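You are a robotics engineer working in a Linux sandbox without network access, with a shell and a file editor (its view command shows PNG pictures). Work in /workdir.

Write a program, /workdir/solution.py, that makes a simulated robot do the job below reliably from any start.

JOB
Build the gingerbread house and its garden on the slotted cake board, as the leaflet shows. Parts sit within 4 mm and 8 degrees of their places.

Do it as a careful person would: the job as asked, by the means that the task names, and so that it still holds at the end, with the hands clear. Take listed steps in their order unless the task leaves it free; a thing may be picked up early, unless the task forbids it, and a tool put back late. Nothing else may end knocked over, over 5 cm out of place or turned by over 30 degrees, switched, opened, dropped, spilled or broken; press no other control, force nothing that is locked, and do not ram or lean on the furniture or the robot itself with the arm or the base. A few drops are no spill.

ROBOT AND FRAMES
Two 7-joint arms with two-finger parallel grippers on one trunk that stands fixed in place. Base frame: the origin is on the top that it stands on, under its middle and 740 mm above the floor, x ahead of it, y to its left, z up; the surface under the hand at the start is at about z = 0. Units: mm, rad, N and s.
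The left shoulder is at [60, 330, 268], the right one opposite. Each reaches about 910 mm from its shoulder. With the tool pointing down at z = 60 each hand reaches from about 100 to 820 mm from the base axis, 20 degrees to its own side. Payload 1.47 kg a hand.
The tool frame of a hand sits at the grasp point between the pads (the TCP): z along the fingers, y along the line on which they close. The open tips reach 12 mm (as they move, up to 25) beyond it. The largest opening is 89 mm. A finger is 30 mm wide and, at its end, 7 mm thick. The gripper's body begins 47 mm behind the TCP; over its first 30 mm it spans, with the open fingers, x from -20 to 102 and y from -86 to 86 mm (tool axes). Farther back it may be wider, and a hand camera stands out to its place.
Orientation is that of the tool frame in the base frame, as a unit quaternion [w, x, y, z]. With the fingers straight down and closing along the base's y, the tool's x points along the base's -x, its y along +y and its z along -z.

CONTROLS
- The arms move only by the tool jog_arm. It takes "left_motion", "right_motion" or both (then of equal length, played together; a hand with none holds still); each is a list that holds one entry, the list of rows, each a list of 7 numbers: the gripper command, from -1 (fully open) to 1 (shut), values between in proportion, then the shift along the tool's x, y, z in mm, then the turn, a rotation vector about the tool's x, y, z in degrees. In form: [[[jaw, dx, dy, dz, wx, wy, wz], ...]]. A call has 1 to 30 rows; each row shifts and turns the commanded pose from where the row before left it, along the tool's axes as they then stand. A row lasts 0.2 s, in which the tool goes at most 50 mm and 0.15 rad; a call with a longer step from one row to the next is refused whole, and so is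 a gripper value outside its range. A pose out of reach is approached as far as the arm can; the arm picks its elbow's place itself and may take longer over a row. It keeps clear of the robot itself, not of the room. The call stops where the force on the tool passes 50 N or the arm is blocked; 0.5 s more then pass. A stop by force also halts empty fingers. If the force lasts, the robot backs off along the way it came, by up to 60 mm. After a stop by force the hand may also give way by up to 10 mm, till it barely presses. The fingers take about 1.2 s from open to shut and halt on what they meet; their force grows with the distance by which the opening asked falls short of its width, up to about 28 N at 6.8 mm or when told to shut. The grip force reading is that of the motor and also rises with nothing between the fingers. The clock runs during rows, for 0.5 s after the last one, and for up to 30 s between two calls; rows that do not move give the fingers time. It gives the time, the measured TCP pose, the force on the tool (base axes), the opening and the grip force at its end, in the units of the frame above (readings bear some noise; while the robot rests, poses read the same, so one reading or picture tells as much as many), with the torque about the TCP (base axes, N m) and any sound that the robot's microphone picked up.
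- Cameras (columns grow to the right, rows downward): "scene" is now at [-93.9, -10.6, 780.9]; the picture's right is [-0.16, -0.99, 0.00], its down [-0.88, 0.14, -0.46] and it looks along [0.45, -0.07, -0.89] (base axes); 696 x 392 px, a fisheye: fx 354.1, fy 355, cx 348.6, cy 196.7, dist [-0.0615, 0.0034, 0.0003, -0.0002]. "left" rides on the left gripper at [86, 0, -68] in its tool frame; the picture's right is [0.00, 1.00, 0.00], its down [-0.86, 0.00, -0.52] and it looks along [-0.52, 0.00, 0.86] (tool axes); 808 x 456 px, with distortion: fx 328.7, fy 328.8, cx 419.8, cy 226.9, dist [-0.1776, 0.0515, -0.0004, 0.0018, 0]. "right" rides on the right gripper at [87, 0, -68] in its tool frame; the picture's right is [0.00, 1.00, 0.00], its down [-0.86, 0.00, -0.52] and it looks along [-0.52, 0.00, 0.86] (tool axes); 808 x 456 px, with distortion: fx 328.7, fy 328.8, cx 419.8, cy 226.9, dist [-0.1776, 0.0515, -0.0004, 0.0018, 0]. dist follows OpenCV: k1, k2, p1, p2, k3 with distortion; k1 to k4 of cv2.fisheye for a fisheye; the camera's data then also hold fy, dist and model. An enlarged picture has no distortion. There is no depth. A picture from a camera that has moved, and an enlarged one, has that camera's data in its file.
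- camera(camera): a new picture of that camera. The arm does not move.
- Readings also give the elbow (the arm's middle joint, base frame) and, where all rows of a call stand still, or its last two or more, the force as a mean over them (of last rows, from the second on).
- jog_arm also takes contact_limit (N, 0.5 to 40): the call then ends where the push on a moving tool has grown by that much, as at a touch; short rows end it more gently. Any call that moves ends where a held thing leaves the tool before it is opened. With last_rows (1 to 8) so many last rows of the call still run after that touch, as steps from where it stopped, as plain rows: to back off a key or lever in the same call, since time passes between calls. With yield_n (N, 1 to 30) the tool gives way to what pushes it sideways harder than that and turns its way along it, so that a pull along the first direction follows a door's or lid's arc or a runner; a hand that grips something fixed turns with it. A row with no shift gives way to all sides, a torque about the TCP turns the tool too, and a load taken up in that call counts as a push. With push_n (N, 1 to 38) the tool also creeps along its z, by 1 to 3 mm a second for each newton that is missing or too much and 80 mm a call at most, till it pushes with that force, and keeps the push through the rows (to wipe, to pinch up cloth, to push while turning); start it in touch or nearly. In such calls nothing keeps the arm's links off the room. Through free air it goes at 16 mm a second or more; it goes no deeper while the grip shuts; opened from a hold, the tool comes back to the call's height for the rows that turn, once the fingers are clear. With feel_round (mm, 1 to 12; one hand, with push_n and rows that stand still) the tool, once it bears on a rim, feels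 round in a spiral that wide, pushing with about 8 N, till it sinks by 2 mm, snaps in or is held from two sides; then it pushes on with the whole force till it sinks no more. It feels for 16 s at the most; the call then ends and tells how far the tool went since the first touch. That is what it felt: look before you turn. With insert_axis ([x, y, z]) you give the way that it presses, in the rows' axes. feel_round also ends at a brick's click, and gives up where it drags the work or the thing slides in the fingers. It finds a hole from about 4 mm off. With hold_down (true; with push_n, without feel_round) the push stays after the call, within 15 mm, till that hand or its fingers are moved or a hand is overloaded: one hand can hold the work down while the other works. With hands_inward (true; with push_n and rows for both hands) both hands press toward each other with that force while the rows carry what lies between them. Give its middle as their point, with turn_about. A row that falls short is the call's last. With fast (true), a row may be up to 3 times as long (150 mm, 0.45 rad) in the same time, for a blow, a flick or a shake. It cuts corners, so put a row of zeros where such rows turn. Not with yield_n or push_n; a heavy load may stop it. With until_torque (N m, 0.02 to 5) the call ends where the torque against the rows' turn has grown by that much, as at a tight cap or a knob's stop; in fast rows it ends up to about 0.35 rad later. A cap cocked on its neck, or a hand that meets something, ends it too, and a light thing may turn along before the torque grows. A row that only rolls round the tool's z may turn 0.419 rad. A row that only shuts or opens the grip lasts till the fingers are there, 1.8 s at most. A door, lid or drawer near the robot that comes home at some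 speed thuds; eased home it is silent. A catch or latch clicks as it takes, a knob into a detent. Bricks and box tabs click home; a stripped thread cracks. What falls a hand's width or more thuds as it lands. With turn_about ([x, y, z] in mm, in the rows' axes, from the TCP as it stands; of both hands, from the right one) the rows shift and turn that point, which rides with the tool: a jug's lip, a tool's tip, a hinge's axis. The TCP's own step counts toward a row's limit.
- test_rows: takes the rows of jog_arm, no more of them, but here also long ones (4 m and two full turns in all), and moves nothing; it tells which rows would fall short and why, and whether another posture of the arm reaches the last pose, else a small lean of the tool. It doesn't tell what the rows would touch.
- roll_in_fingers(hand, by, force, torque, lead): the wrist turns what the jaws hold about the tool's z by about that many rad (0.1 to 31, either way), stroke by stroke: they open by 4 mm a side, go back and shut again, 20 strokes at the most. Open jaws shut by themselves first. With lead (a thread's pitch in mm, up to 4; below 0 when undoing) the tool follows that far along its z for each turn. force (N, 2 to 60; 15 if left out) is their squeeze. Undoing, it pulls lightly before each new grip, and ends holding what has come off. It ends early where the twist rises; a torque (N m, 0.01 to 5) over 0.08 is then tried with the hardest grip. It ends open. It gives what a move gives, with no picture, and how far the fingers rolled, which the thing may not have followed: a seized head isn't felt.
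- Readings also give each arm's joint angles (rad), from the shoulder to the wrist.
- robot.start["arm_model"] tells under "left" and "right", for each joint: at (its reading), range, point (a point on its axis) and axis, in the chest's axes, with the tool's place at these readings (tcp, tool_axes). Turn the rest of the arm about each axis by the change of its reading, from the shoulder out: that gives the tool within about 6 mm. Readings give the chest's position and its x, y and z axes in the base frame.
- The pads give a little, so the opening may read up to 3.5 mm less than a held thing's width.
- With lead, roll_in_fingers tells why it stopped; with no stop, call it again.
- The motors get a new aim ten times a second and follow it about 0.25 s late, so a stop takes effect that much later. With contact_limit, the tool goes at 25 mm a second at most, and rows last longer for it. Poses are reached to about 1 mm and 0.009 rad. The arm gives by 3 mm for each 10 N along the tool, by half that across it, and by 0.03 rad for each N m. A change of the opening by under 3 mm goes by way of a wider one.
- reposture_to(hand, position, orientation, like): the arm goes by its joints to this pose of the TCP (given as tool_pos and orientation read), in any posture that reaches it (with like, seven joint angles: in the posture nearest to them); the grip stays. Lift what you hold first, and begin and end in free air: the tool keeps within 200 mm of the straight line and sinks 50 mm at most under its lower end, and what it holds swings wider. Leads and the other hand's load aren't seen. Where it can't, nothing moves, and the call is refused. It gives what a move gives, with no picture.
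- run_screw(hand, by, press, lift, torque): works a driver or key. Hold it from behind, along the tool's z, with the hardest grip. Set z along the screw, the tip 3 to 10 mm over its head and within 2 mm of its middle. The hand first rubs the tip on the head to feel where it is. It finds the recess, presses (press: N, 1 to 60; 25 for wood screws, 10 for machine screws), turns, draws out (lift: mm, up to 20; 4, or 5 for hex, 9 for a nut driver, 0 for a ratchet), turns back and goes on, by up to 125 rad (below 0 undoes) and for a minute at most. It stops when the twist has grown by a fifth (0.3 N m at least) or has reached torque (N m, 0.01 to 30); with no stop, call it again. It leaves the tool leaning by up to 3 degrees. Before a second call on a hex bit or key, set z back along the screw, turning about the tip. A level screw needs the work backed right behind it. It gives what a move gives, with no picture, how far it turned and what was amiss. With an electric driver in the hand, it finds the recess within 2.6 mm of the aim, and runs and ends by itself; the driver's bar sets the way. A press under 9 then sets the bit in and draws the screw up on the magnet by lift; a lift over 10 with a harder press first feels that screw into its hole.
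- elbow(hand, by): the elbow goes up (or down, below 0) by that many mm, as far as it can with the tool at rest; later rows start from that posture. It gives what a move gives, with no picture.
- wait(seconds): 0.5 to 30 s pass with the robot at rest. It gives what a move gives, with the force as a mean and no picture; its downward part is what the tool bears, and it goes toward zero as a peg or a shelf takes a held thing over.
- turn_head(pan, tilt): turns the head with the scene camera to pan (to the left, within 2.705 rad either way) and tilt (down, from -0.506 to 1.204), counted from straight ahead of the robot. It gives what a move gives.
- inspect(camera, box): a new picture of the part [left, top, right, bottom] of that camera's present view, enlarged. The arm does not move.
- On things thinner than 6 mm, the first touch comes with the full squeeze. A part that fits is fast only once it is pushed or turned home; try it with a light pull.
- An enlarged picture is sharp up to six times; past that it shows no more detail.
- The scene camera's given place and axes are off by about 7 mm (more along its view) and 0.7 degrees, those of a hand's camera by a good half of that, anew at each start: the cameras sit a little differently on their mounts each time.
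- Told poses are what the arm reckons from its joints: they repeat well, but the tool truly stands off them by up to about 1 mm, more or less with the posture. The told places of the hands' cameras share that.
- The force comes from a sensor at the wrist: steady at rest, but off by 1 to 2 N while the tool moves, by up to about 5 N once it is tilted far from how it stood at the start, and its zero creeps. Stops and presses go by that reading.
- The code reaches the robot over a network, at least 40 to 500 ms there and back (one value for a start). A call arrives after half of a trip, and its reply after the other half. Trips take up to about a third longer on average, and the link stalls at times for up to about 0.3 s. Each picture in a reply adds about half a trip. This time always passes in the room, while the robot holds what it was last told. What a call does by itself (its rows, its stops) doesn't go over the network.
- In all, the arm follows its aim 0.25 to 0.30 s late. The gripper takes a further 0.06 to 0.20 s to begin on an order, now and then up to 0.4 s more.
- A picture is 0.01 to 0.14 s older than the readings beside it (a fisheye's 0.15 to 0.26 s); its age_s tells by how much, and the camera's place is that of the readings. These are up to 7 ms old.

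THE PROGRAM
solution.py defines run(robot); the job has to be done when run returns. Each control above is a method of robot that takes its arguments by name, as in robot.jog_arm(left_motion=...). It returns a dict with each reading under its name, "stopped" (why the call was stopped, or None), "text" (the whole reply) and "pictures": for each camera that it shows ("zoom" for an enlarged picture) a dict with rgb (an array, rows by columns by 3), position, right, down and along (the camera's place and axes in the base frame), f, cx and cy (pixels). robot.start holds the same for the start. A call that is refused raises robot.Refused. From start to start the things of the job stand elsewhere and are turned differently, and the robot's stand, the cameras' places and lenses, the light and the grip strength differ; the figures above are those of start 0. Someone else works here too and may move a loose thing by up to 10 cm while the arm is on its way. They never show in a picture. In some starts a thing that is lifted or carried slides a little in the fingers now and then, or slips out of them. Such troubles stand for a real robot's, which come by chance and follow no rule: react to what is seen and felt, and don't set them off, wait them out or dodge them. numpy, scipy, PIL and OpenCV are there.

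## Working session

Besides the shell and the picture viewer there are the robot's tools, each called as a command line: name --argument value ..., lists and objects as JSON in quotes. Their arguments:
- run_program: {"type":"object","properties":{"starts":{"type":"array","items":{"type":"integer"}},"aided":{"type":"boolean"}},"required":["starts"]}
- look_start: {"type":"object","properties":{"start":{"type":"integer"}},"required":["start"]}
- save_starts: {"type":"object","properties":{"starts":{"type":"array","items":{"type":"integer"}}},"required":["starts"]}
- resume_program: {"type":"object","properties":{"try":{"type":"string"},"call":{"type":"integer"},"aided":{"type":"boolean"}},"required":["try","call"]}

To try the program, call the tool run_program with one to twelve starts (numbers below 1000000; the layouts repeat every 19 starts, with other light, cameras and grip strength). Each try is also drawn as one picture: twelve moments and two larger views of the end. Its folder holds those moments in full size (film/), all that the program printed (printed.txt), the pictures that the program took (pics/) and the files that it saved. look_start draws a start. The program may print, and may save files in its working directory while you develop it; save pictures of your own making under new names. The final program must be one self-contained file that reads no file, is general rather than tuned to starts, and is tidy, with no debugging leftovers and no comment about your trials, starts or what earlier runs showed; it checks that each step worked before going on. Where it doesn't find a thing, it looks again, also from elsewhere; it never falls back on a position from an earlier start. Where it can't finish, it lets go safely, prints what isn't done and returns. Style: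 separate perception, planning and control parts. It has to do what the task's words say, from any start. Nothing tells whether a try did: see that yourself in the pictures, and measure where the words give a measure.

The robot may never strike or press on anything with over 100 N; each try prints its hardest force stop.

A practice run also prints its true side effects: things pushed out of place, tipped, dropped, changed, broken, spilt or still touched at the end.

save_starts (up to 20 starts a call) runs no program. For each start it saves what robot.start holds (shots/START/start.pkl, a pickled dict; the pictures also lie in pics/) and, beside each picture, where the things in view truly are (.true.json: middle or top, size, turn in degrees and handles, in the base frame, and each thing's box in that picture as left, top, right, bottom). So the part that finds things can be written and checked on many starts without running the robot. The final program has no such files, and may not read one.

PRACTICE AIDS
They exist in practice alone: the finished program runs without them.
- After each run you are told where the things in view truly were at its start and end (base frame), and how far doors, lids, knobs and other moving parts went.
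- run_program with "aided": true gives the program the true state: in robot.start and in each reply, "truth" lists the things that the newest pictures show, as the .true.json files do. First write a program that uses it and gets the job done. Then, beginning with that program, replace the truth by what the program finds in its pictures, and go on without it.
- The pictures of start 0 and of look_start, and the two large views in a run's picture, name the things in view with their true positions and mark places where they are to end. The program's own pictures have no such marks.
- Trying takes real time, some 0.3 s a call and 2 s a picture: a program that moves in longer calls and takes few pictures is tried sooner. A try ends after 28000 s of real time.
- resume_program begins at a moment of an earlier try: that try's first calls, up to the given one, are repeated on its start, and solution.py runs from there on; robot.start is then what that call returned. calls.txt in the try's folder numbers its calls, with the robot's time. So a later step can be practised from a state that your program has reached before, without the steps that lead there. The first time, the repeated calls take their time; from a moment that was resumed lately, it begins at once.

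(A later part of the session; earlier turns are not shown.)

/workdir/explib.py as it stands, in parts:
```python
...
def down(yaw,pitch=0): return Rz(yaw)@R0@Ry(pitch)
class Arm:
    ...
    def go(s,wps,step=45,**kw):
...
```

```bash
cd /workdir; ls runs/003_start0 runs/003_start0/*/; cat runs/003_start0/calls.txt | cut -c1-200
```

```text
runs/003_start0:
calls.txt
film
film.png
pics
printed.txt
solution.py

runs/003_start0/film/:
00_0s.png
01_0s.png
02_0s.png
03_8s.png
04_8s.png
05_8s.png
06_8s.png
07_8s.png
08_8s.png
09_12s.png
10_12s.png
11_12s.png

runs/003_start0/pics/:
000_left.json
000_left.png
000_right.json
000_right.png
000_scene.json
000_scene.png
004_left.json
004_left.png
006_left.json
006_left.png
007_zoom.json
007_zoom.png
008_zoom.json
008_zoom.png
009_zoom.json
009_zoom.png
010_zoom.json
010_zoom.png
011_zoom.json
011_zoom.png
012_zoom.json
012_zoom.png
013_zoom.json
013_zoom.png
014_zoom.json
014_zoom.png
015_zoom.json
015_zoom.png
1 2.4 s jog_arm
2 7.9 s jog_arm
3 8.0 s camera
4 9.7 s jog_arm
5 9.9 s camera
6 10.1 s inspect
7 10.3 s inspect
8 10.5 s inspect
9 10.8 s inspect
10 11.0 s inspect
11 11.2 s inspect
12 11.4 s inspect
13 11.6 s inspect
14 11.9 s inspect
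```

View /workdir/runs/003_start0/pics/006_left.png

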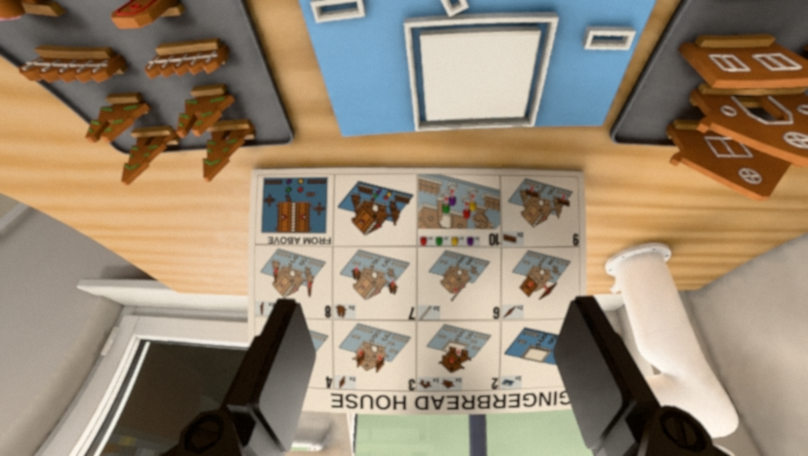

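View /workdir/runs/003_start0/pics/011_zoom.png

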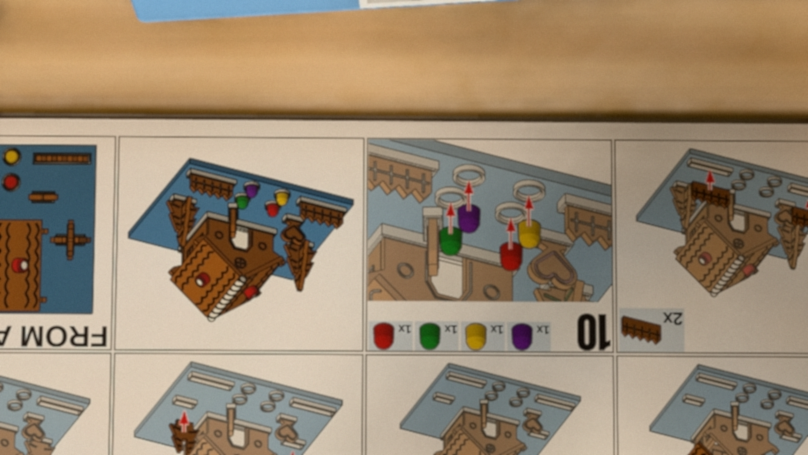

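```bash
cd /workdir; cat >> explib.py <<'EOF'
def camR(p): return np.array([p['right'],p['down'],p['along']],float)
def proj(p,X):
    X=np.atleast_2d(np.array(X,float));c=(X-np.array(p['position']))@camR(p).T
    x,y=c[:,0]/c[:,2],c[:,1]/c[:,2]
    if p.get('model')=='radial':
        k1,k2,p1,p2,k3=p['dist'];r2=x*x+y*y;g=1+k1*r2+k2*r2**2+k3*r2**3
        x,y=x*g+2*p1*x*y+p2*(r2+2*x*x),y*g+p1*(r2+2*y*y)+2*p2*x*y
    elif p.get('model')=='fisheye':
        k=p['dist'];r=np.hypot(x,y)+1e-12;t=np.arctan(r);td=t*(1+k[0]*t**2+k[1]*t**4+k[2]*t**6+k[3]*t**8);x,y=x*td/r,y*td/r
    return np.stack([p['f']*x+p['cx'],p.get('fy',p['f'])*y+p['cy']],1)
def ray(p,uv):
    uv=np.atleast_2d(np.array(uv,float))
    K=np.array([[p['f'],0,p['cx']],[0,p.get('fy',p['f']),p['cy']],[0,0,1]])
    if p.get('model')=='radial': n=cv2.undistortPointsIter(uv[:,None],K,np.array(p['dist'],float),None,None,(3,50,1e-9))[:,0]
    elif p.get('model')=='fisheye': n=cv2.fisheye.undistortPoints(uv[:,None],K,np.array(p['dist'],float))[:,0]
    else: n=(uv-[p['cx'],p['cy']])/p['f']
    d=np.c_[n,np.ones(len(n))]@camR(p)
    return d/np.linalg.norm(d,axis=1,keepdims=True)
def onz(p,uv,z):
    d=ray(p,uv);o=np.array(p['position']);return o+d*((z-o[2])/d[:,2])[:,None]
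def loadpic(f):
    f=f[:-4] if f.endswith('.png') else f
    p=json.load(open(f+'.json'));p['rgb']=cv2.imread(f+'.png')[:,:,::-1].copy();return p
EOF
python3 -c "
from explib import *
p=loadpic('runs/003_start0/pics/006_left')
b=onz(p,[[251,170],[585,171]],3);print(b)
d=ray(p,[[250,412],[585,405]]);print(d)
o=np.array(p['position'])
for t in [380,390,400,410,420,430,440]: 
    q=o+d*t;print(q.round(),np.linalg.norm(q[0]-q[1]))
"
cat > exp1.py <<'EOF'
def run(robot):
    L=Arm(robot,'left');Rr=Arm(robot,'right')
    Rr.go([([445,-330,300],down(0))])
    r=L.go([([450,177,339],down(90)),([500,100,339],down(180))])
    L.go([([470,70,260],down(180,-42))])
    r=robot.camera(camera='left')
EOF
cat explib.py exp1.py > solution.py
```

```text
[[ 317.72077999  306.86596037    3.        ]
 [ 315.6207447  -119.42628627    3.        ]]
[[-0.89720037  0.44091573 -0.0249965 ]
 [-0.90267173 -0.42770102 -0.04749304]]
[[266. 257. 275.]
 [264. -73. 266.]] 330.191591427616
[[257. 262. 275.]
 [255. -77. 266.]] 338.88084383360587
[[248. 266. 274.]
 [246. -81. 265.]] 347.5700962395958
[[239. 270. 274.]
 [237. -86. 265.]] 356.2593486455856
[[230. 275. 274.]
 [228. -90. 264.]] 364.94860105157557
[[221. 279. 274.]
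 [219. -94. 264.]] 373.63785345756537
[[212. 284. 273.]
 [210. -98. 263.]] 382.3271058635553
```

run_program --starts '[0]' --aided true

```text
start 0: the program ran to its end; ended at 10 s after 4 calls; force stops 0; side effects: none; picture: runs/004_start0/film.png
truly, at the start (base frame, mm): slotted cake board middle [496.0, 48.0, 12.0], turned 93.0 degrees; gingerbread door gable middle [435.0, -235.0, 56.0], turned 90.0 degrees; gingerbread window gable middle [390.0, -235.0, 56.0], turned 90.0 degrees; gingerbread side wall middle [480.0, -291.0, 34.0], turned 90.0 degrees; gingerbread roof panel middle [581.0, -291.0, 15.0], turned 90.0 degrees; gingerbread tree foot middle [435.0, 305.0, 35.0], turned 90.0 degrees; gingerbread tree top middle [390.0, 305.0, 43.0], turned 90.0 degrees; gingerbread fence middle [480.0, 301.0, 23.0], turned 90.0 degrees; gingerbread side wall middle [480.0, -179.0, 34.0], turned 90.0 degrees; gingerbread roof panel middle [581.0, -179.0, 15.0], turned 90.0 degrees; gingerbread tree foot middle [435.0, 405.0, 35.0], turned 90.0 degrees; gingerbread tree top middle [390.0, 405.0, 43.0], turned 90.0 degrees; gingerbread fence middle [480.0, 409.0, 23.0], turned 90.0 degrees; gingerbread door middle [525.0, 305.0, 28.0], turned 90.0 degrees; gingerbread heart middle [525.0, 405.0, 27.0], turned 90.0 degrees; peppermint stick middle [573.0, 355.0, 17.0], turned 0.0 degrees
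truly, at the end (base frame, mm): slotted cake board middle [496.0, 48.0, 12.0], turned 93.0 degrees; gingerbread door gable middle [435.0, -235.0, 56.0], turned 90.0 degrees; gingerbread window gable middle [390.0, -235.0, 56.0], turned 90.0 degrees; gingerbread side wall middle [480.0, -291.0, 34.0], turned 90.0 degrees; gingerbread roof panel middle [581.0, -291.0, 15.0], turned 90.0 degrees; gingerbread tree foot middle [435.0, 305.0, 35.0], turned 90.0 degrees; gingerbread tree top middle [390.0, 305.0, 43.0], turned 90.0 degrees; gingerbread fence middle [480.0, 301.0, 23.0], turned 90.0 degrees; gingerbread side wall middle [480.0, -179.0, 34.0], turned 90.0 degrees; gingerbread roof panel middle [581.0, -179.0, 15.0], turned 90.0 degrees; gingerbread tree foot middle [435.0, 405.0, 35.0], turned 90.0 degrees; gingerbread tree top middle [390.0, 405.0, 43.0], turned 90.0 degrees; gingerbread fence middle [480.0, 409.0, 23.0], turned 90.0 degrees; gingerbread door middle [525.0, 305.0, 28.0], turned 90.0 degrees; gingerbread heart middle [525.0, 405.0, 27.0], turned 90.0 degrees; peppermint stick middle [573.0, 355.0, 17.0], turned 0.0 degrees
right at [ 445.1 -329.5  300.7] err [0.1 0.5 0.7] [0. 0. 0.] t 2.4 [0.534, -0.36, -0.454, 2.152, -0.161, 1.318, -2.995] F [0.0, 0.0, 0.1] []
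left at [499.5 100.1 339.6] err [-0.5  0.1  0.6] [ 0.11 -0.   -0.11] t 7.9 [0.716, 0.063, -0.244, 1.648, 0.014, 1.433, 0.473] F [0.1, -0.1, 0.0] []
left at [469.6  70.1 260. ] err [-0.4  0.1  0. ] [-0.02  0.06  0.25] t 9.9 [0.559, 0.668, -0.258, 1.07, 0.417, 2.11, 0.377] F [0.1, 0.0, 0.4] []
```

View /workdir/runs/004_start0/pics/005_left.png

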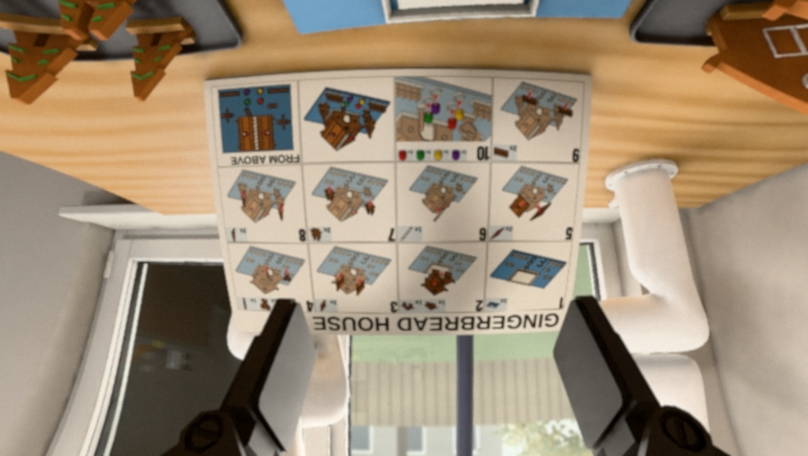

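```bash
cd /workdir; cat > exp1.py <<'EOF'
def run(robot):
    cs=[(527,276),(442,276),(355,276),(272,277),(535,202),(443,202),(352,202),(262,203),(540,120),(444,119),(349,120),(258,123)]
    for (x,y) in cs:
        r=robot.inspect(camera='left',box=[x-75,y-45,x+75,y+45])
        print(r['text'])
EOF
cat explib.py exp1.py > solution.py
```

```text
(no output)
```

resume_program --try "runs/004_start0" --call 4

```text
start 0: the program ran to its end; ended at 13 s after 12 calls; force stops 0; side effects: none; picture: runs/005_start0/film.png
truly, at the start (base frame, mm): slotted cake board middle [496.0, 48.0, 12.0], turned 93.0 degrees; gingerbread door gable middle [435.0, -235.0, 56.0], turned 90.0 degrees; gingerbread window gable middle [390.0, -235.0, 56.0], turned 90.0 degrees; gingerbread side wall middle [480.0, -291.0, 34.0], turned 90.0 degrees; gingerbread roof panel middle [581.0, -291.0, 15.0], turned 90.0 degrees; gingerbread tree foot middle [435.0, 305.0, 35.0], turned 90.0 degrees; gingerbread tree top middle [390.0, 305.0, 43.0], turned 90.0 degrees; gingerbread fence middle [480.0, 301.0, 23.0], turned 90.0 degrees; gingerbread side wall middle [480.0, -179.0, 34.0], turned 90.0 degrees; gingerbread roof panel middle [581.0, -179.0, 15.0], turned 90.0 degrees; gingerbread tree foot middle [435.0, 405.0, 35.0], turned 90.0 degrees; gingerbread tree top middle [390.0, 405.0, 43.0], turned 90.0 degrees; gingerbread fence middle [480.0, 409.0, 23.0], turned 90.0 degrees; gingerbread door middle [525.0, 305.0, 28.0], turned 90.0 degrees; gingerbread heart middle [525.0, 405.0, 27.0], turned 90.0 degrees; peppermint stick middle [573.0, 355.0, 17.0], turned 0.0 degrees
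truly, at the end (base frame, mm): slotted cake board middle [496.0, 48.0, 12.0], turned 93.0 degrees; gingerbread door gable middle [435.0, -235.0, 56.0], turned 90.0 degrees; gingerbread window gable middle [390.0, -235.0, 56.0], turned 90.0 degrees; gingerbread side wall middle [480.0, -291.0, 34.0], turned 90.0 degrees; gingerbread roof panel middle [581.0, -291.0, 15.0], turned 90.0 degrees; gingerbread tree foot middle [435.0, 305.0, 35.0], turned 90.0 degrees; gingerbread tree top middle [390.0, 305.0, 43.0], turned 90.0 degrees; gingerbread fence middle [480.0, 301.0, 23.0], turned 90.0 degrees; gingerbread side wall middle [480.0, -179.0, 34.0], turned 90.0 degrees; gingerbread roof panel middle [581.0, -179.0, 15.0], turned 90.0 degrees; gingerbread tree foot middle [435.0, 405.0, 35.0], turned 90.0 degrees; gingerbread tree top middle [390.0, 405.0, 43.0], turned 90.0 degrees; gingerbread fence middle [480.0, 409.0, 23.0], turned 90.0 degrees; gingerbread door middle [525.0, 305.0, 28.0], turned 90.0 degrees; gingerbread heart middle [525.0, 405.0, 27.0], turned 90.0 degrees; peppermint stick middle [573.0, 355.0, 17.0], turned 0.0 degrees
4.70 times; it has an f, cx and cy of its own
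4.91 times; it has an f, cx and cy of its own
4.80 times; it has an f, cx and cy of its own
4.53 times; it has an f, cx and cy of its own
4.74 times; it has an f, cx and cy of its own
4.95 times; it has an f, cx and cy of its own
4.85 times; it has an f, cx and cy of its own
4.57 times; it has an f, cx and cy of its own
4.32 times; it has an f, cx and cy of its own
4.64 times; it has an f, cx and cy of its own
4.47 times; it has an f, cx and cy of its own
4.15 times; it has an f, cx and cy of its own
```

```bash
cd /workdir; python3 -c "
import cv2,glob,numpy as np
fs=sorted(glob.glob('runs/005_start0/pics/*zoom.png'));print(fs)
ims=[cv2.resize(cv2.imread(f)[::-1,::-1],(760,456)) for f in fs]
print([cv2.imread(f).shape for f in fs])
for k in range(2):
    cv2.imwrite(f'v/leaf{k}.png',np.vstack([np.hstack(ims[k*6+i*2:k*6+i*2+2]) for i in range(3)]))
"
```

```text
['runs/005_start0/pics/006_zoom.png', 'runs/005_start0/pics/007_zoom.png', 'runs/005_start0/pics/008_zoom.png', 'runs/005_start0/pics/009_zoom.png', 'runs/005_start0/pics/010_zoom.png', 'runs/005_start0/pics/011_zoom.png', 'runs/005_start0/pics/012_zoom.png', 'runs/005_start0/pics/013_zoom.png', 'runs/005_start0/pics/014_zoom.png', 'runs/005_start0/pics/015_zoom.png', 'runs/005_start0/pics/016_zoom.png', 'runs/005_start0/pics/017_zoom.png']
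[(455, 808, 3), (455, 808, 3), (455, 808, 3), (455, 808, 3), (455, 808, 3), (455, 808, 3), (455, 808, 3), (455, 808, 3), (455, 808, 3), (455, 808, 3), (455, 808, 3), (455, 808, 3)]
```

View /workdir/v/leaf0.png

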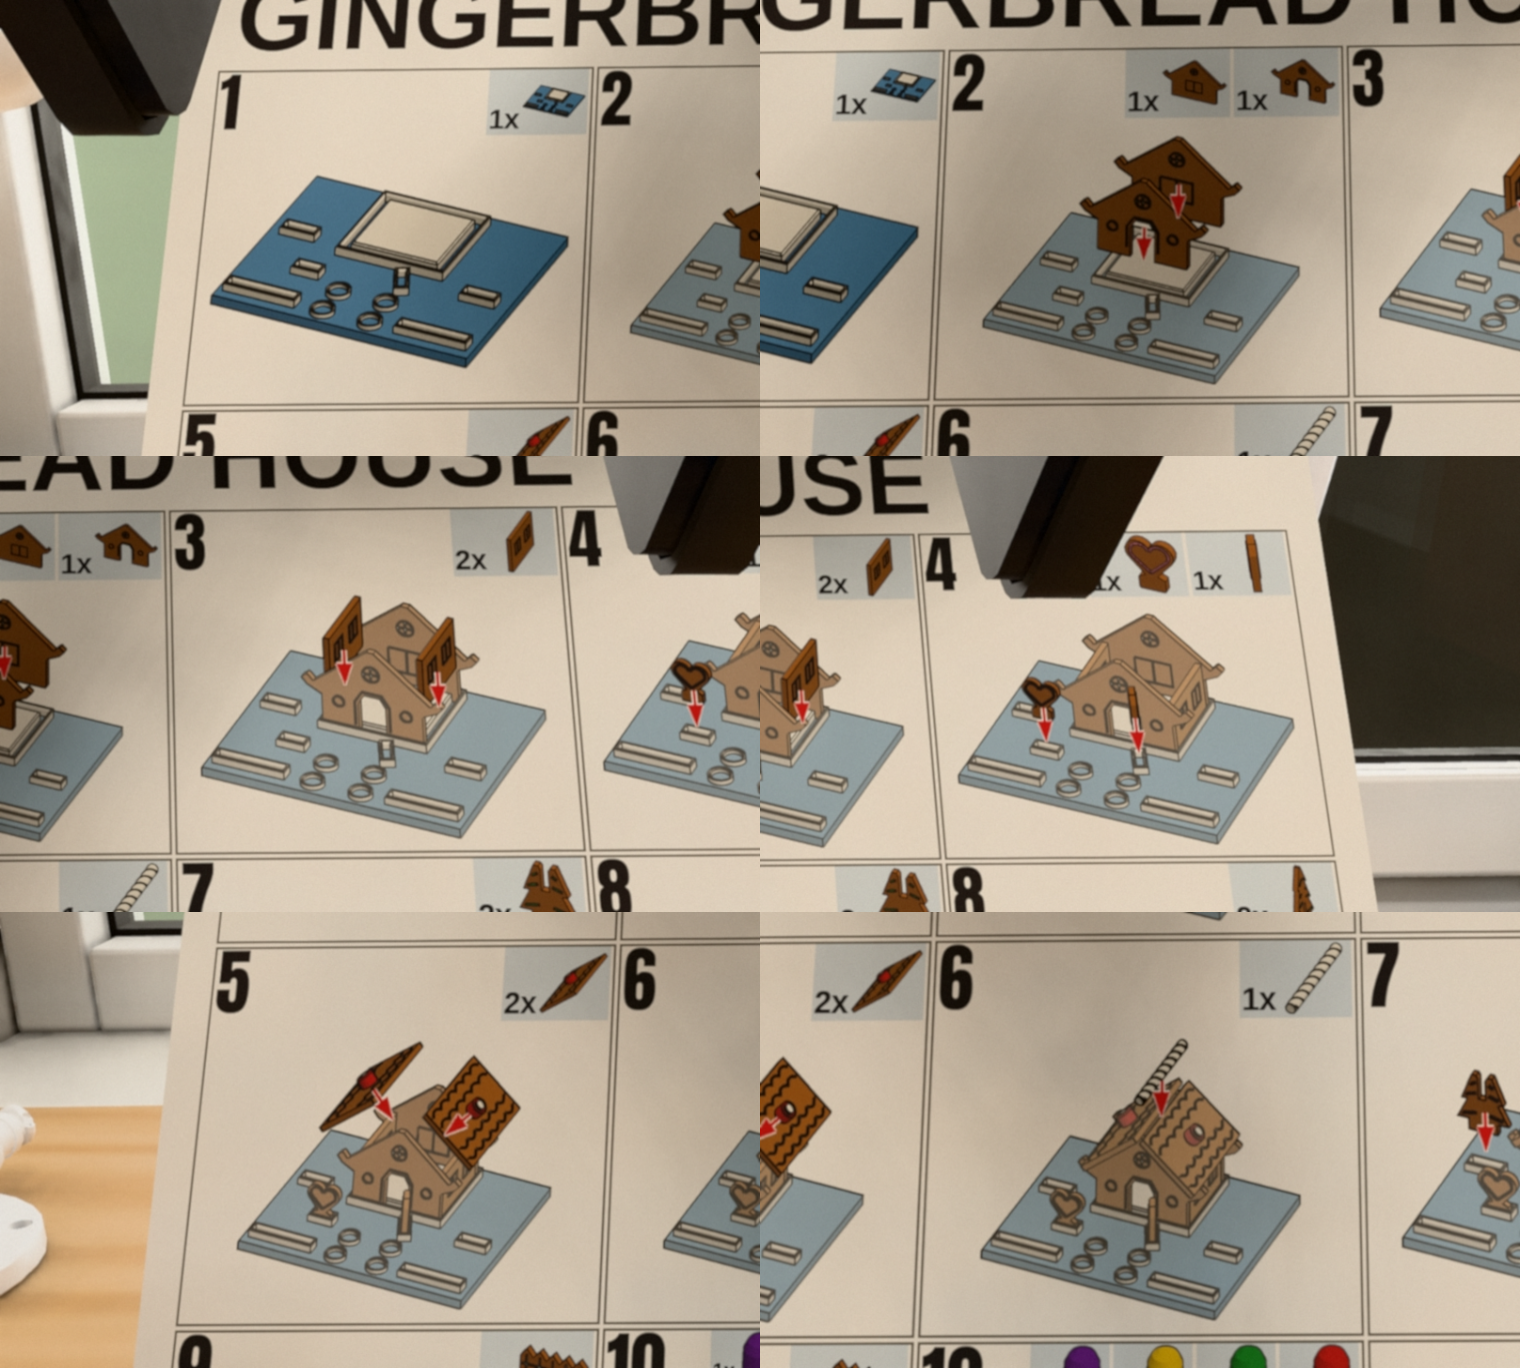

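View /workdir/v/leaf1.png

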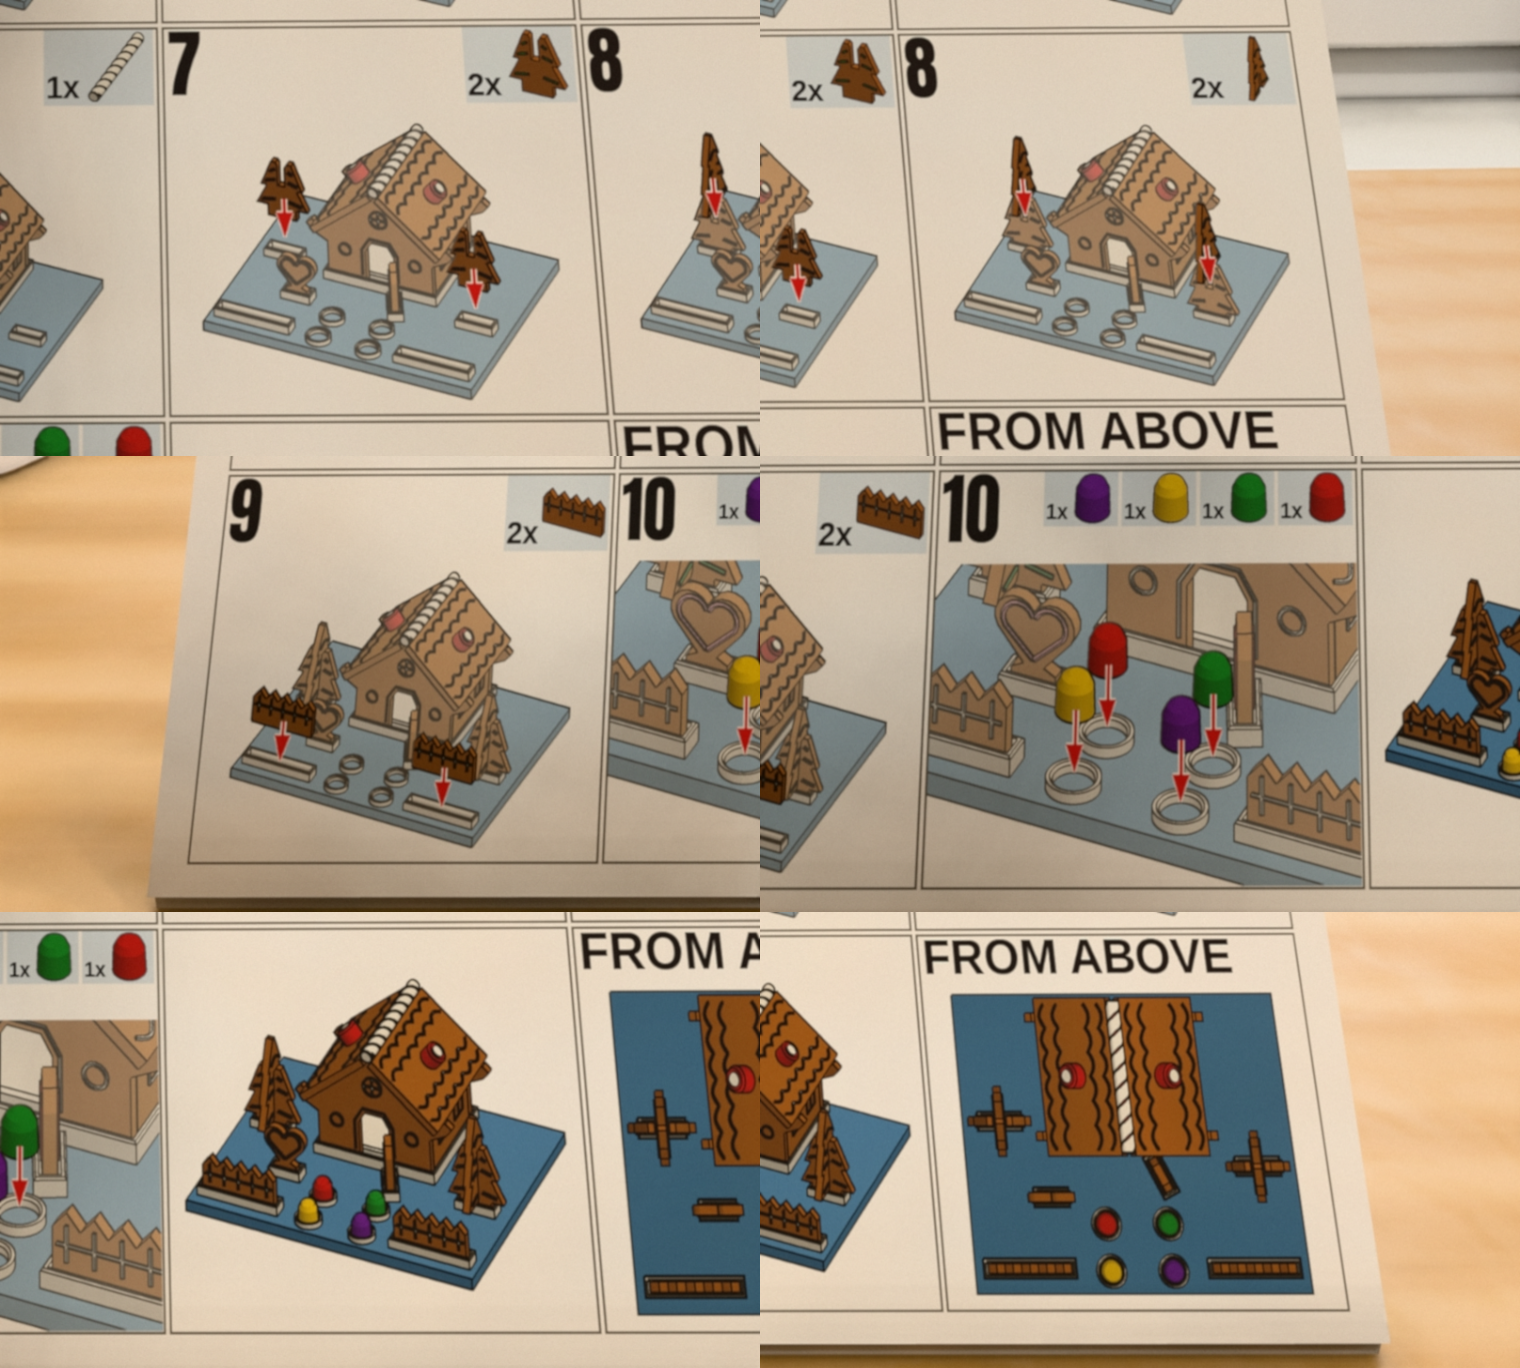

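```bash
cd /workdir; cat >> explib.py <<'EOF'
CAM=np.array([86.5,0,-68.])
def campose(target,dist,yaw,elev):
    """tool pose whose camera looks at target from dist, elev deg above horizon"""
    R=down(yaw,elev-58.9)
    along=R@np.array([-0.5165,0,0.8563])
    c=np.array(target,float)-dist*along
    return c-R@CAM,R
EOF
cat > exp1.py <<'EOF'
def tiles(robot,side,nx=3,ny=2,box=(120,0,720,330)):
    robot.camera(camera=side)
    l,t,r,b=box;w=(r-l)/nx;h=(b-t)/ny
    for j in range(ny):
        for i in range(nx):
            robot.inspect(camera=side,box=[int(l+i*w-8),int(max(0,t+j*h-8)),int(l+(i+1)*w+8),int(t+(j+1)*h+8)])
def run(robot):
    L=Arm(robot,'left');Rr=Arm(robot,'right')
    Rr.go([([445,-330,300],down(0))])
    L.go([([450,177,339],down(90)),([500,100,339],down(180))])
    L.go([campose([470,48,14],280,180,90)])
    tiles(robot,'left',2,3,(230,0,610,300))
    L.go([campose([470,48,14],260,180,50)])
    tiles(robot,'left',2,3,(230,60,610,300))
    L.go([([500,200,300],down(135)),campose([496,20,14],260,90,55)])
    tiles(robot,'left',2,3,(230,40,610,300))
    L.go([([500,200,300],down(180)),([500,100,300],down(225)),campose([496,70,14],260,270,60)])
    tiles(robot,'left',2,3,(230,40,610,300))
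    L.go([([500,200,300],down(225)),campose([460,355,30],240,180,45)])
    tiles(robot,'left',2,3,(230,40,610,300))
    L.go([campose([460,355,30],260,180,90)])
    tiles(robot,'left',2,3,(230,0,610,300))
    L.go([([480,350,300],down(135)),campose([480,355,30],240,90,55)])
    tiles(robot,'left',2,3,(230,40,610,300))
    L.go([([450,400,300],down(90))])
    Rr.go([([480,-235,300],down(-90)),campose([460,-235,40],260,-180,45)])
    tiles(robot,'right',2,3,(230,40,610,300))
    Rr.go([campose([480,-235,30],290,-180,90)])
    tiles(robot,'right',2,3,(230,0,610,300))
    Rr.go([([480,-235,300],down(-135)),campose([500,-235,30],270,-90,50)])
    tiles(robot,'right',2,3,(230,40,610,300))
EOF
cat explib.py exp1.py > solution.py
```

```text
(no output)
```

run_program --starts '[0]'

```text
start 0: the program ran to its end; ended at 59 s after 83 calls; force stops 0; side effects: none; picture: runs/006_start0/film.png
truly, at the start (base frame, mm): slotted cake board middle [496.0, 48.0, 12.0], turned 93.0 degrees; gingerbread door gable middle [435.0, -235.0, 56.0], turned 90.0 degrees; gingerbread window gable middle [390.0, -235.0, 56.0], turned 90.0 degrees; gingerbread side wall middle [480.0, -291.0, 34.0], turned 90.0 degrees; gingerbread roof panel middle [581.0, -291.0, 15.0], turned 90.0 degrees; gingerbread tree foot middle [435.0, 305.0, 35.0], turned 90.0 degrees; gingerbread tree top middle [390.0, 305.0, 43.0], turned 90.0 degrees; gingerbread fence middle [480.0, 301.0, 23.0], turned 90.0 degrees; gingerbread side wall middle [480.0, -179.0, 34.0], turned 90.0 degrees; gingerbread roof panel middle [581.0, -179.0, 15.0], turned 90.0 degrees; gingerbread tree foot middle [435.0, 405.0, 35.0], turned 90.0 degrees; gingerbread tree top middle [390.0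, 405.0, 43.0], turned 90.0 degrees; gingerbread fence middle [480.0, 409.0, 23.0], turned 90.0 degrees; gingerbread door middle [525.0, 305.0, 28.0], turned 90.0 degrees; gingerbread heart middle [525.0, 405.0, 27.0], turned 90.0 degrees; peppermint stick middle [573.0, 355.0, 17.0], turned 0.0 degrees
truly, at the end (base frame, mm): slotted cake board middle [496.0, 48.0, 12.0], turned 93.0 degrees; gingerbread door gable middle [435.0, -235.0, 56.0], turned 90.0 degrees; gingerbread window gable middle [390.0, -235.0, 56.0], turned 90.0 degrees; gingerbread side wall middle [480.0, -291.0, 34.0], turned 90.0 degrees; gingerbread roof panel middle [581.0, -291.0, 15.0], turned 90.0 degrees; gingerbread tree foot middle [435.0, 305.0, 35.0], turned 90.0 degrees; gingerbread tree top middle [390.0, 305.0, 43.0], turned 90.0 degrees; gingerbread fence middle [480.0, 301.0, 23.0], turned 90.0 degrees; gingerbread side wall middle [480.0, -179.0, 34.0], turned 90.0 degrees; gingerbread roof panel middle [581.0, -179.0, 15.0], turned 90.0 degrees; gingerbread tree foot middle [435.0, 405.0, 35.0], turned 90.0 degrees; gingerbread tree top middle [390.0, 405.0, 43.0], turned 90.0 degrees; gingerbread fence middle [480.0, 409.0, 23.0], turned 90.0 degrees; gingerbread door middle [525.0, 305.0, 28.0], turned 90.0 degrees; gingerbread heart middle [525.0, 405.0, 27.0], turned 90.0 degrees; peppermint stick middle [573.0, 355.0, 17.0], turned 0.0 degrees
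right at [ 445.1 -329.5  300.7] err [0.1 0.5 0.7] [0. 0. 0.] t 2.4 [0.534, -0.36, -0.454, 2.152, -0.161, 1.318, -2.995] F [0.0, 0.0, 0.1] []
left at [499.5 100.1 339.6] err [-0.5  0.1  0.6] [ 0.11 -0.   -0.11] t 7.9 [0.716, 0.063, -0.244, 1.648, 0.014, 1.433, 0.473] F [0.1, -0.1, 0.0] []
left at [430.8  48.1 192.1] err [-0.2  0.1  1. ] [ 0.03 -0.14 -0.11] t 9.3 [0.714, -0.169, 0.026, 2.475, -0.733, 0.541, 1.325] F [0.5, 0.1, 0.3] []
left at [540.1  48.  159.1] err [-1.   0.  -0.3] [-0.1  -0.28  0.24] t 12.7 [0.634, 0.466, -0.164, 1.6, 0.157, 1.227, 0.414] F [0.2, 0.1, -0.1] []
left at [495.7 -38.2 164.9] err [-0.3 -0.  -0.1] [-0.08  0.09  0.  ] t 18.3 [0.719, 0.424, 0.0, 1.653, -0.054, 1.108, -0.826] F [0.0, -0.2, 0.2] []
left at [495.6 114.8 169.9] err [-0.4 -0.   0.4] [ 0.08 -0.21  0.16] t 26.3 [0.607, 0.124, -0.148, 2.066, 0.007, 0.962, 2.025] F [-0.1, -0.1, 0.2] []
left at [529.5 355.1 154.5] err [0.1 0.1 0. ] [-0.34 -0.11  0.04] t 30.9 [0.332, 0.29, -0.419, 1.888, 0.106, 1.236, -0.134] F [0.2, 0.2, 0.3] []
left at [420.7 354.8 187.2] err [-0.3 -0.2  0.1] [-0.11  0.11 -0.03] t 34.4 [0.148, -0.67, -0.326, 2.951, -0.377, 0.311, 0.164] F [-0.2, 0.1, 0.0] []
left at [480.2 308.7 164.2] err [ 0.2  0.4 -0.4] [0.09 0.09 0.16] t 39.2 [0.724, -0.096, -0.635, 2.321, -0.155, 0.909, -1.386] F [0.1, 0.2, 0.3] []
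left at [449.8 399.9 298.9] err [-0.2 -0.1 -1.1] [0.24 0.08 0.16] t 42.2 [0.651, -0.389, -0.702, 2.122, -0.253, 1.326, -1.524] F [0.1, 0.0, -0.2] []
right at [ 543.8 -234.4  178.7] err [0.3 0.6 0.1] [-0.23 -0.11  0.03] t 48.5 [0.375, 0.319, -0.227, 1.751, 0.106, 1.323, 0.112] F [0.3, 1.0, 0.0] []
right at [ 440.4 -235.1  217.4] err [-0.6 -0.1  0.3] [ 0.17  0.11 -0.19] t 51.9 [0.344, -0.569, -0.082, 2.791, -0.447, 0.422, 0.621] F [0.0, -2.7, -0.7] []
right at [ 500.4 -157.4  184.2] err [0.4 0.  1.2] [-0.25 -0.1  -0.14] t 56.8 [0.791, 0.11, -0.367, 2.042, -0.12, 1.061, -1.086] F [0.7, 0.0, 0.3] []
```

```bash
cd /workdir; ls runs/006_start0/pics/*png | tr '\n' ' ' | sed 's#runs/006_start0/pics/##g'
```

```text
000_left.png 000_right.png 000_scene.png 005_left.png 006_zoom.png 007_zoom.png 008_zoom.png 009_zoom.png 010_zoom.png 011_zoom.png 013_left.png 014_zoom.png 016_zoom.png 017_zoom.png 018_zoom.png 019_zoom.png 020_zoom.png 023_left.png 024_zoom.png 025_zoom.png 026_zoom.png 027_zoom.png 028_zoom.png 029_zoom.png 032_left.png 033_zoom.png 034_zoom.png 035_zoom.png 036_zoom.png 037_zoom.png 038_zoom.png 040_left.png 041_zoom.png 042_zoom.png 044_zoom.png 045_zoom.png 046_zoom.png 047_zoom.png 049_left.png 050_zoom.png 051_zoom.png 052_zoom.png 053_zoom.png 054_zoom.png 055_zoom.png 058_left.png 059_zoom.png 060_zoom.png 061_zoom.png 062_zoom.png 063_zoom.png 064_zoom.png 068_right.png 069_zoom.png 070_zoom.png 071_zoom.png 072_zoom.png 073_zoom.png 074_zoom.png 076_right.png 077_zoom.png 078_zoom.png 079_zoom.png 080_zoom.png 081_zoom.png 082_zoom.png 085_right.png 086_zoom.png 087_zoom.png 088_zoom.png 089_zoom.png 090_zoom.png 091_zoom.png 
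```

```bash
cd /workdir; cat > tools.py <<'EOF'
from explib import *
import glob,os
def views(run):
    out=[]
    for f in sorted(glob.glob(f'runs/{run}/pics/*.png')):
        if not os.path.exists(f[:-4]+'.json'): continue
        p=loadpic(f);p['name']=os.path.basename(f)[:-4]
        if 'zoom' in p['name']: out[-1]['zooms'].append(p)
        else: p['zooms']=[];out.append(p)
    return out
def mosaic(v,f=1100,flip=True):
    zs=v['zooms'];xs=[];ys=[]
    for z in zs:
        h,w=z['rgb'].shape[:2]
        xs+=[(0-z['cx'])/z['f'],(w-z['cx'])/z['f']];ys+=[(0-z['cy'])/z['f'],(h-z['cy'])/z['f']]
    W=int((max(xs)-min(xs))*f);H=int((max(ys)-min(ys))*f);cx=-min(xs)*f;cy=-min(ys)*f
    im=np.zeros((H,W,3),np.uint8)
    for z in zs:
        s=f/z['f'];M=np.array([[s,0,cx-s*z['cx']],[0,s,cy-s*z['cy']]])
        a=cv2.warpAffine(z['rgb'],M,(W,H),flags=cv2.INTER_CUBIC);m=cv2.warpAffine(np.ones(z['rgb'].shape[:2],np.float32),M,(W,H))>0.999
        im[m]=a[m]
    z=zs[0];p=dict(position=z['position'],right=np.array(z['right']),down=np.array(z['down']),along=z['along'],f=f,cx=cx,cy=cy,rgb=im)
    if flip: p.update(right=-p['right'],down=-p['down'],cx=W-1-cx,cy=H-1-cy,rgb=im[::-1,::-1].copy())
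    return p
def save(n,rgb): cv2.imwrite(f'v/{n}.png',rgb[:,:,::-1])
EOF
python3 -c "
from tools import *
vs=[v for v in views('006_start0') if v['zooms']]
ms=[]
for i,v in enumerate(vs):
    m=mosaic(v);ms.append(m);save(f'm{i}',m['rgb']);print(i,v['name'],m['rgb'].shape,[ (round(z['f']),z['rgb'].shape[:2]) for z in v['zooms']][:2], [np.round(np.array(z['along'])-v['along'],4) for z in v['zooms']][0])
pickle.dump(ms,open('v/ms.pkl','wb'))
"
```

```text
0 005_left (1173, 1566, 3) [(1062, (455, 808)), (1076, (455, 808))] [-0.001   0.0002  0.    ]
1 013_left (1012, 1489, 3) [(1145, (455, 808)), (1156, (455, 808))] [0. 0. 0.]
2 023_left (1068, 1504, 3) [(1132, (455, 808)), (1144, (455, 808))] [0. 0. 0.]
3 032_left (1068, 1504, 3) [(1132, (455, 808)), (1144, (455, 808))] [0. 0. 0.]
4 040_left (1068, 1504, 3) [(1132, (455, 808)), (1144, (455, 808))] [ 0.0009  0.0001 -0.0009]
5 049_left (1173, 1566, 3) [(1062, (455, 808)), (1076, (455, 808))] [-0.0014 -0.0003  0.    ]
6 058_left (1068, 1504, 3) [(1132, (455, 808)), (1144, (455, 808))] [-0.0003 -0.0003 -0.0002]
7 068_right (1068, 1504, 3) [(1132, (455, 808)), (1144, (455, 808))] [0. 0. 0.]
8 076_right (1173, 1566, 3) [(1062, (455, 808)), (1076, (455, 808))] [-0.0009 -0.0002  0.    ]
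9 085_right (1068, 1504, 3) [(1132, (455, 808)), (1144, (455, 808))] [ 0.0001  0.0006 -0.0005]
```

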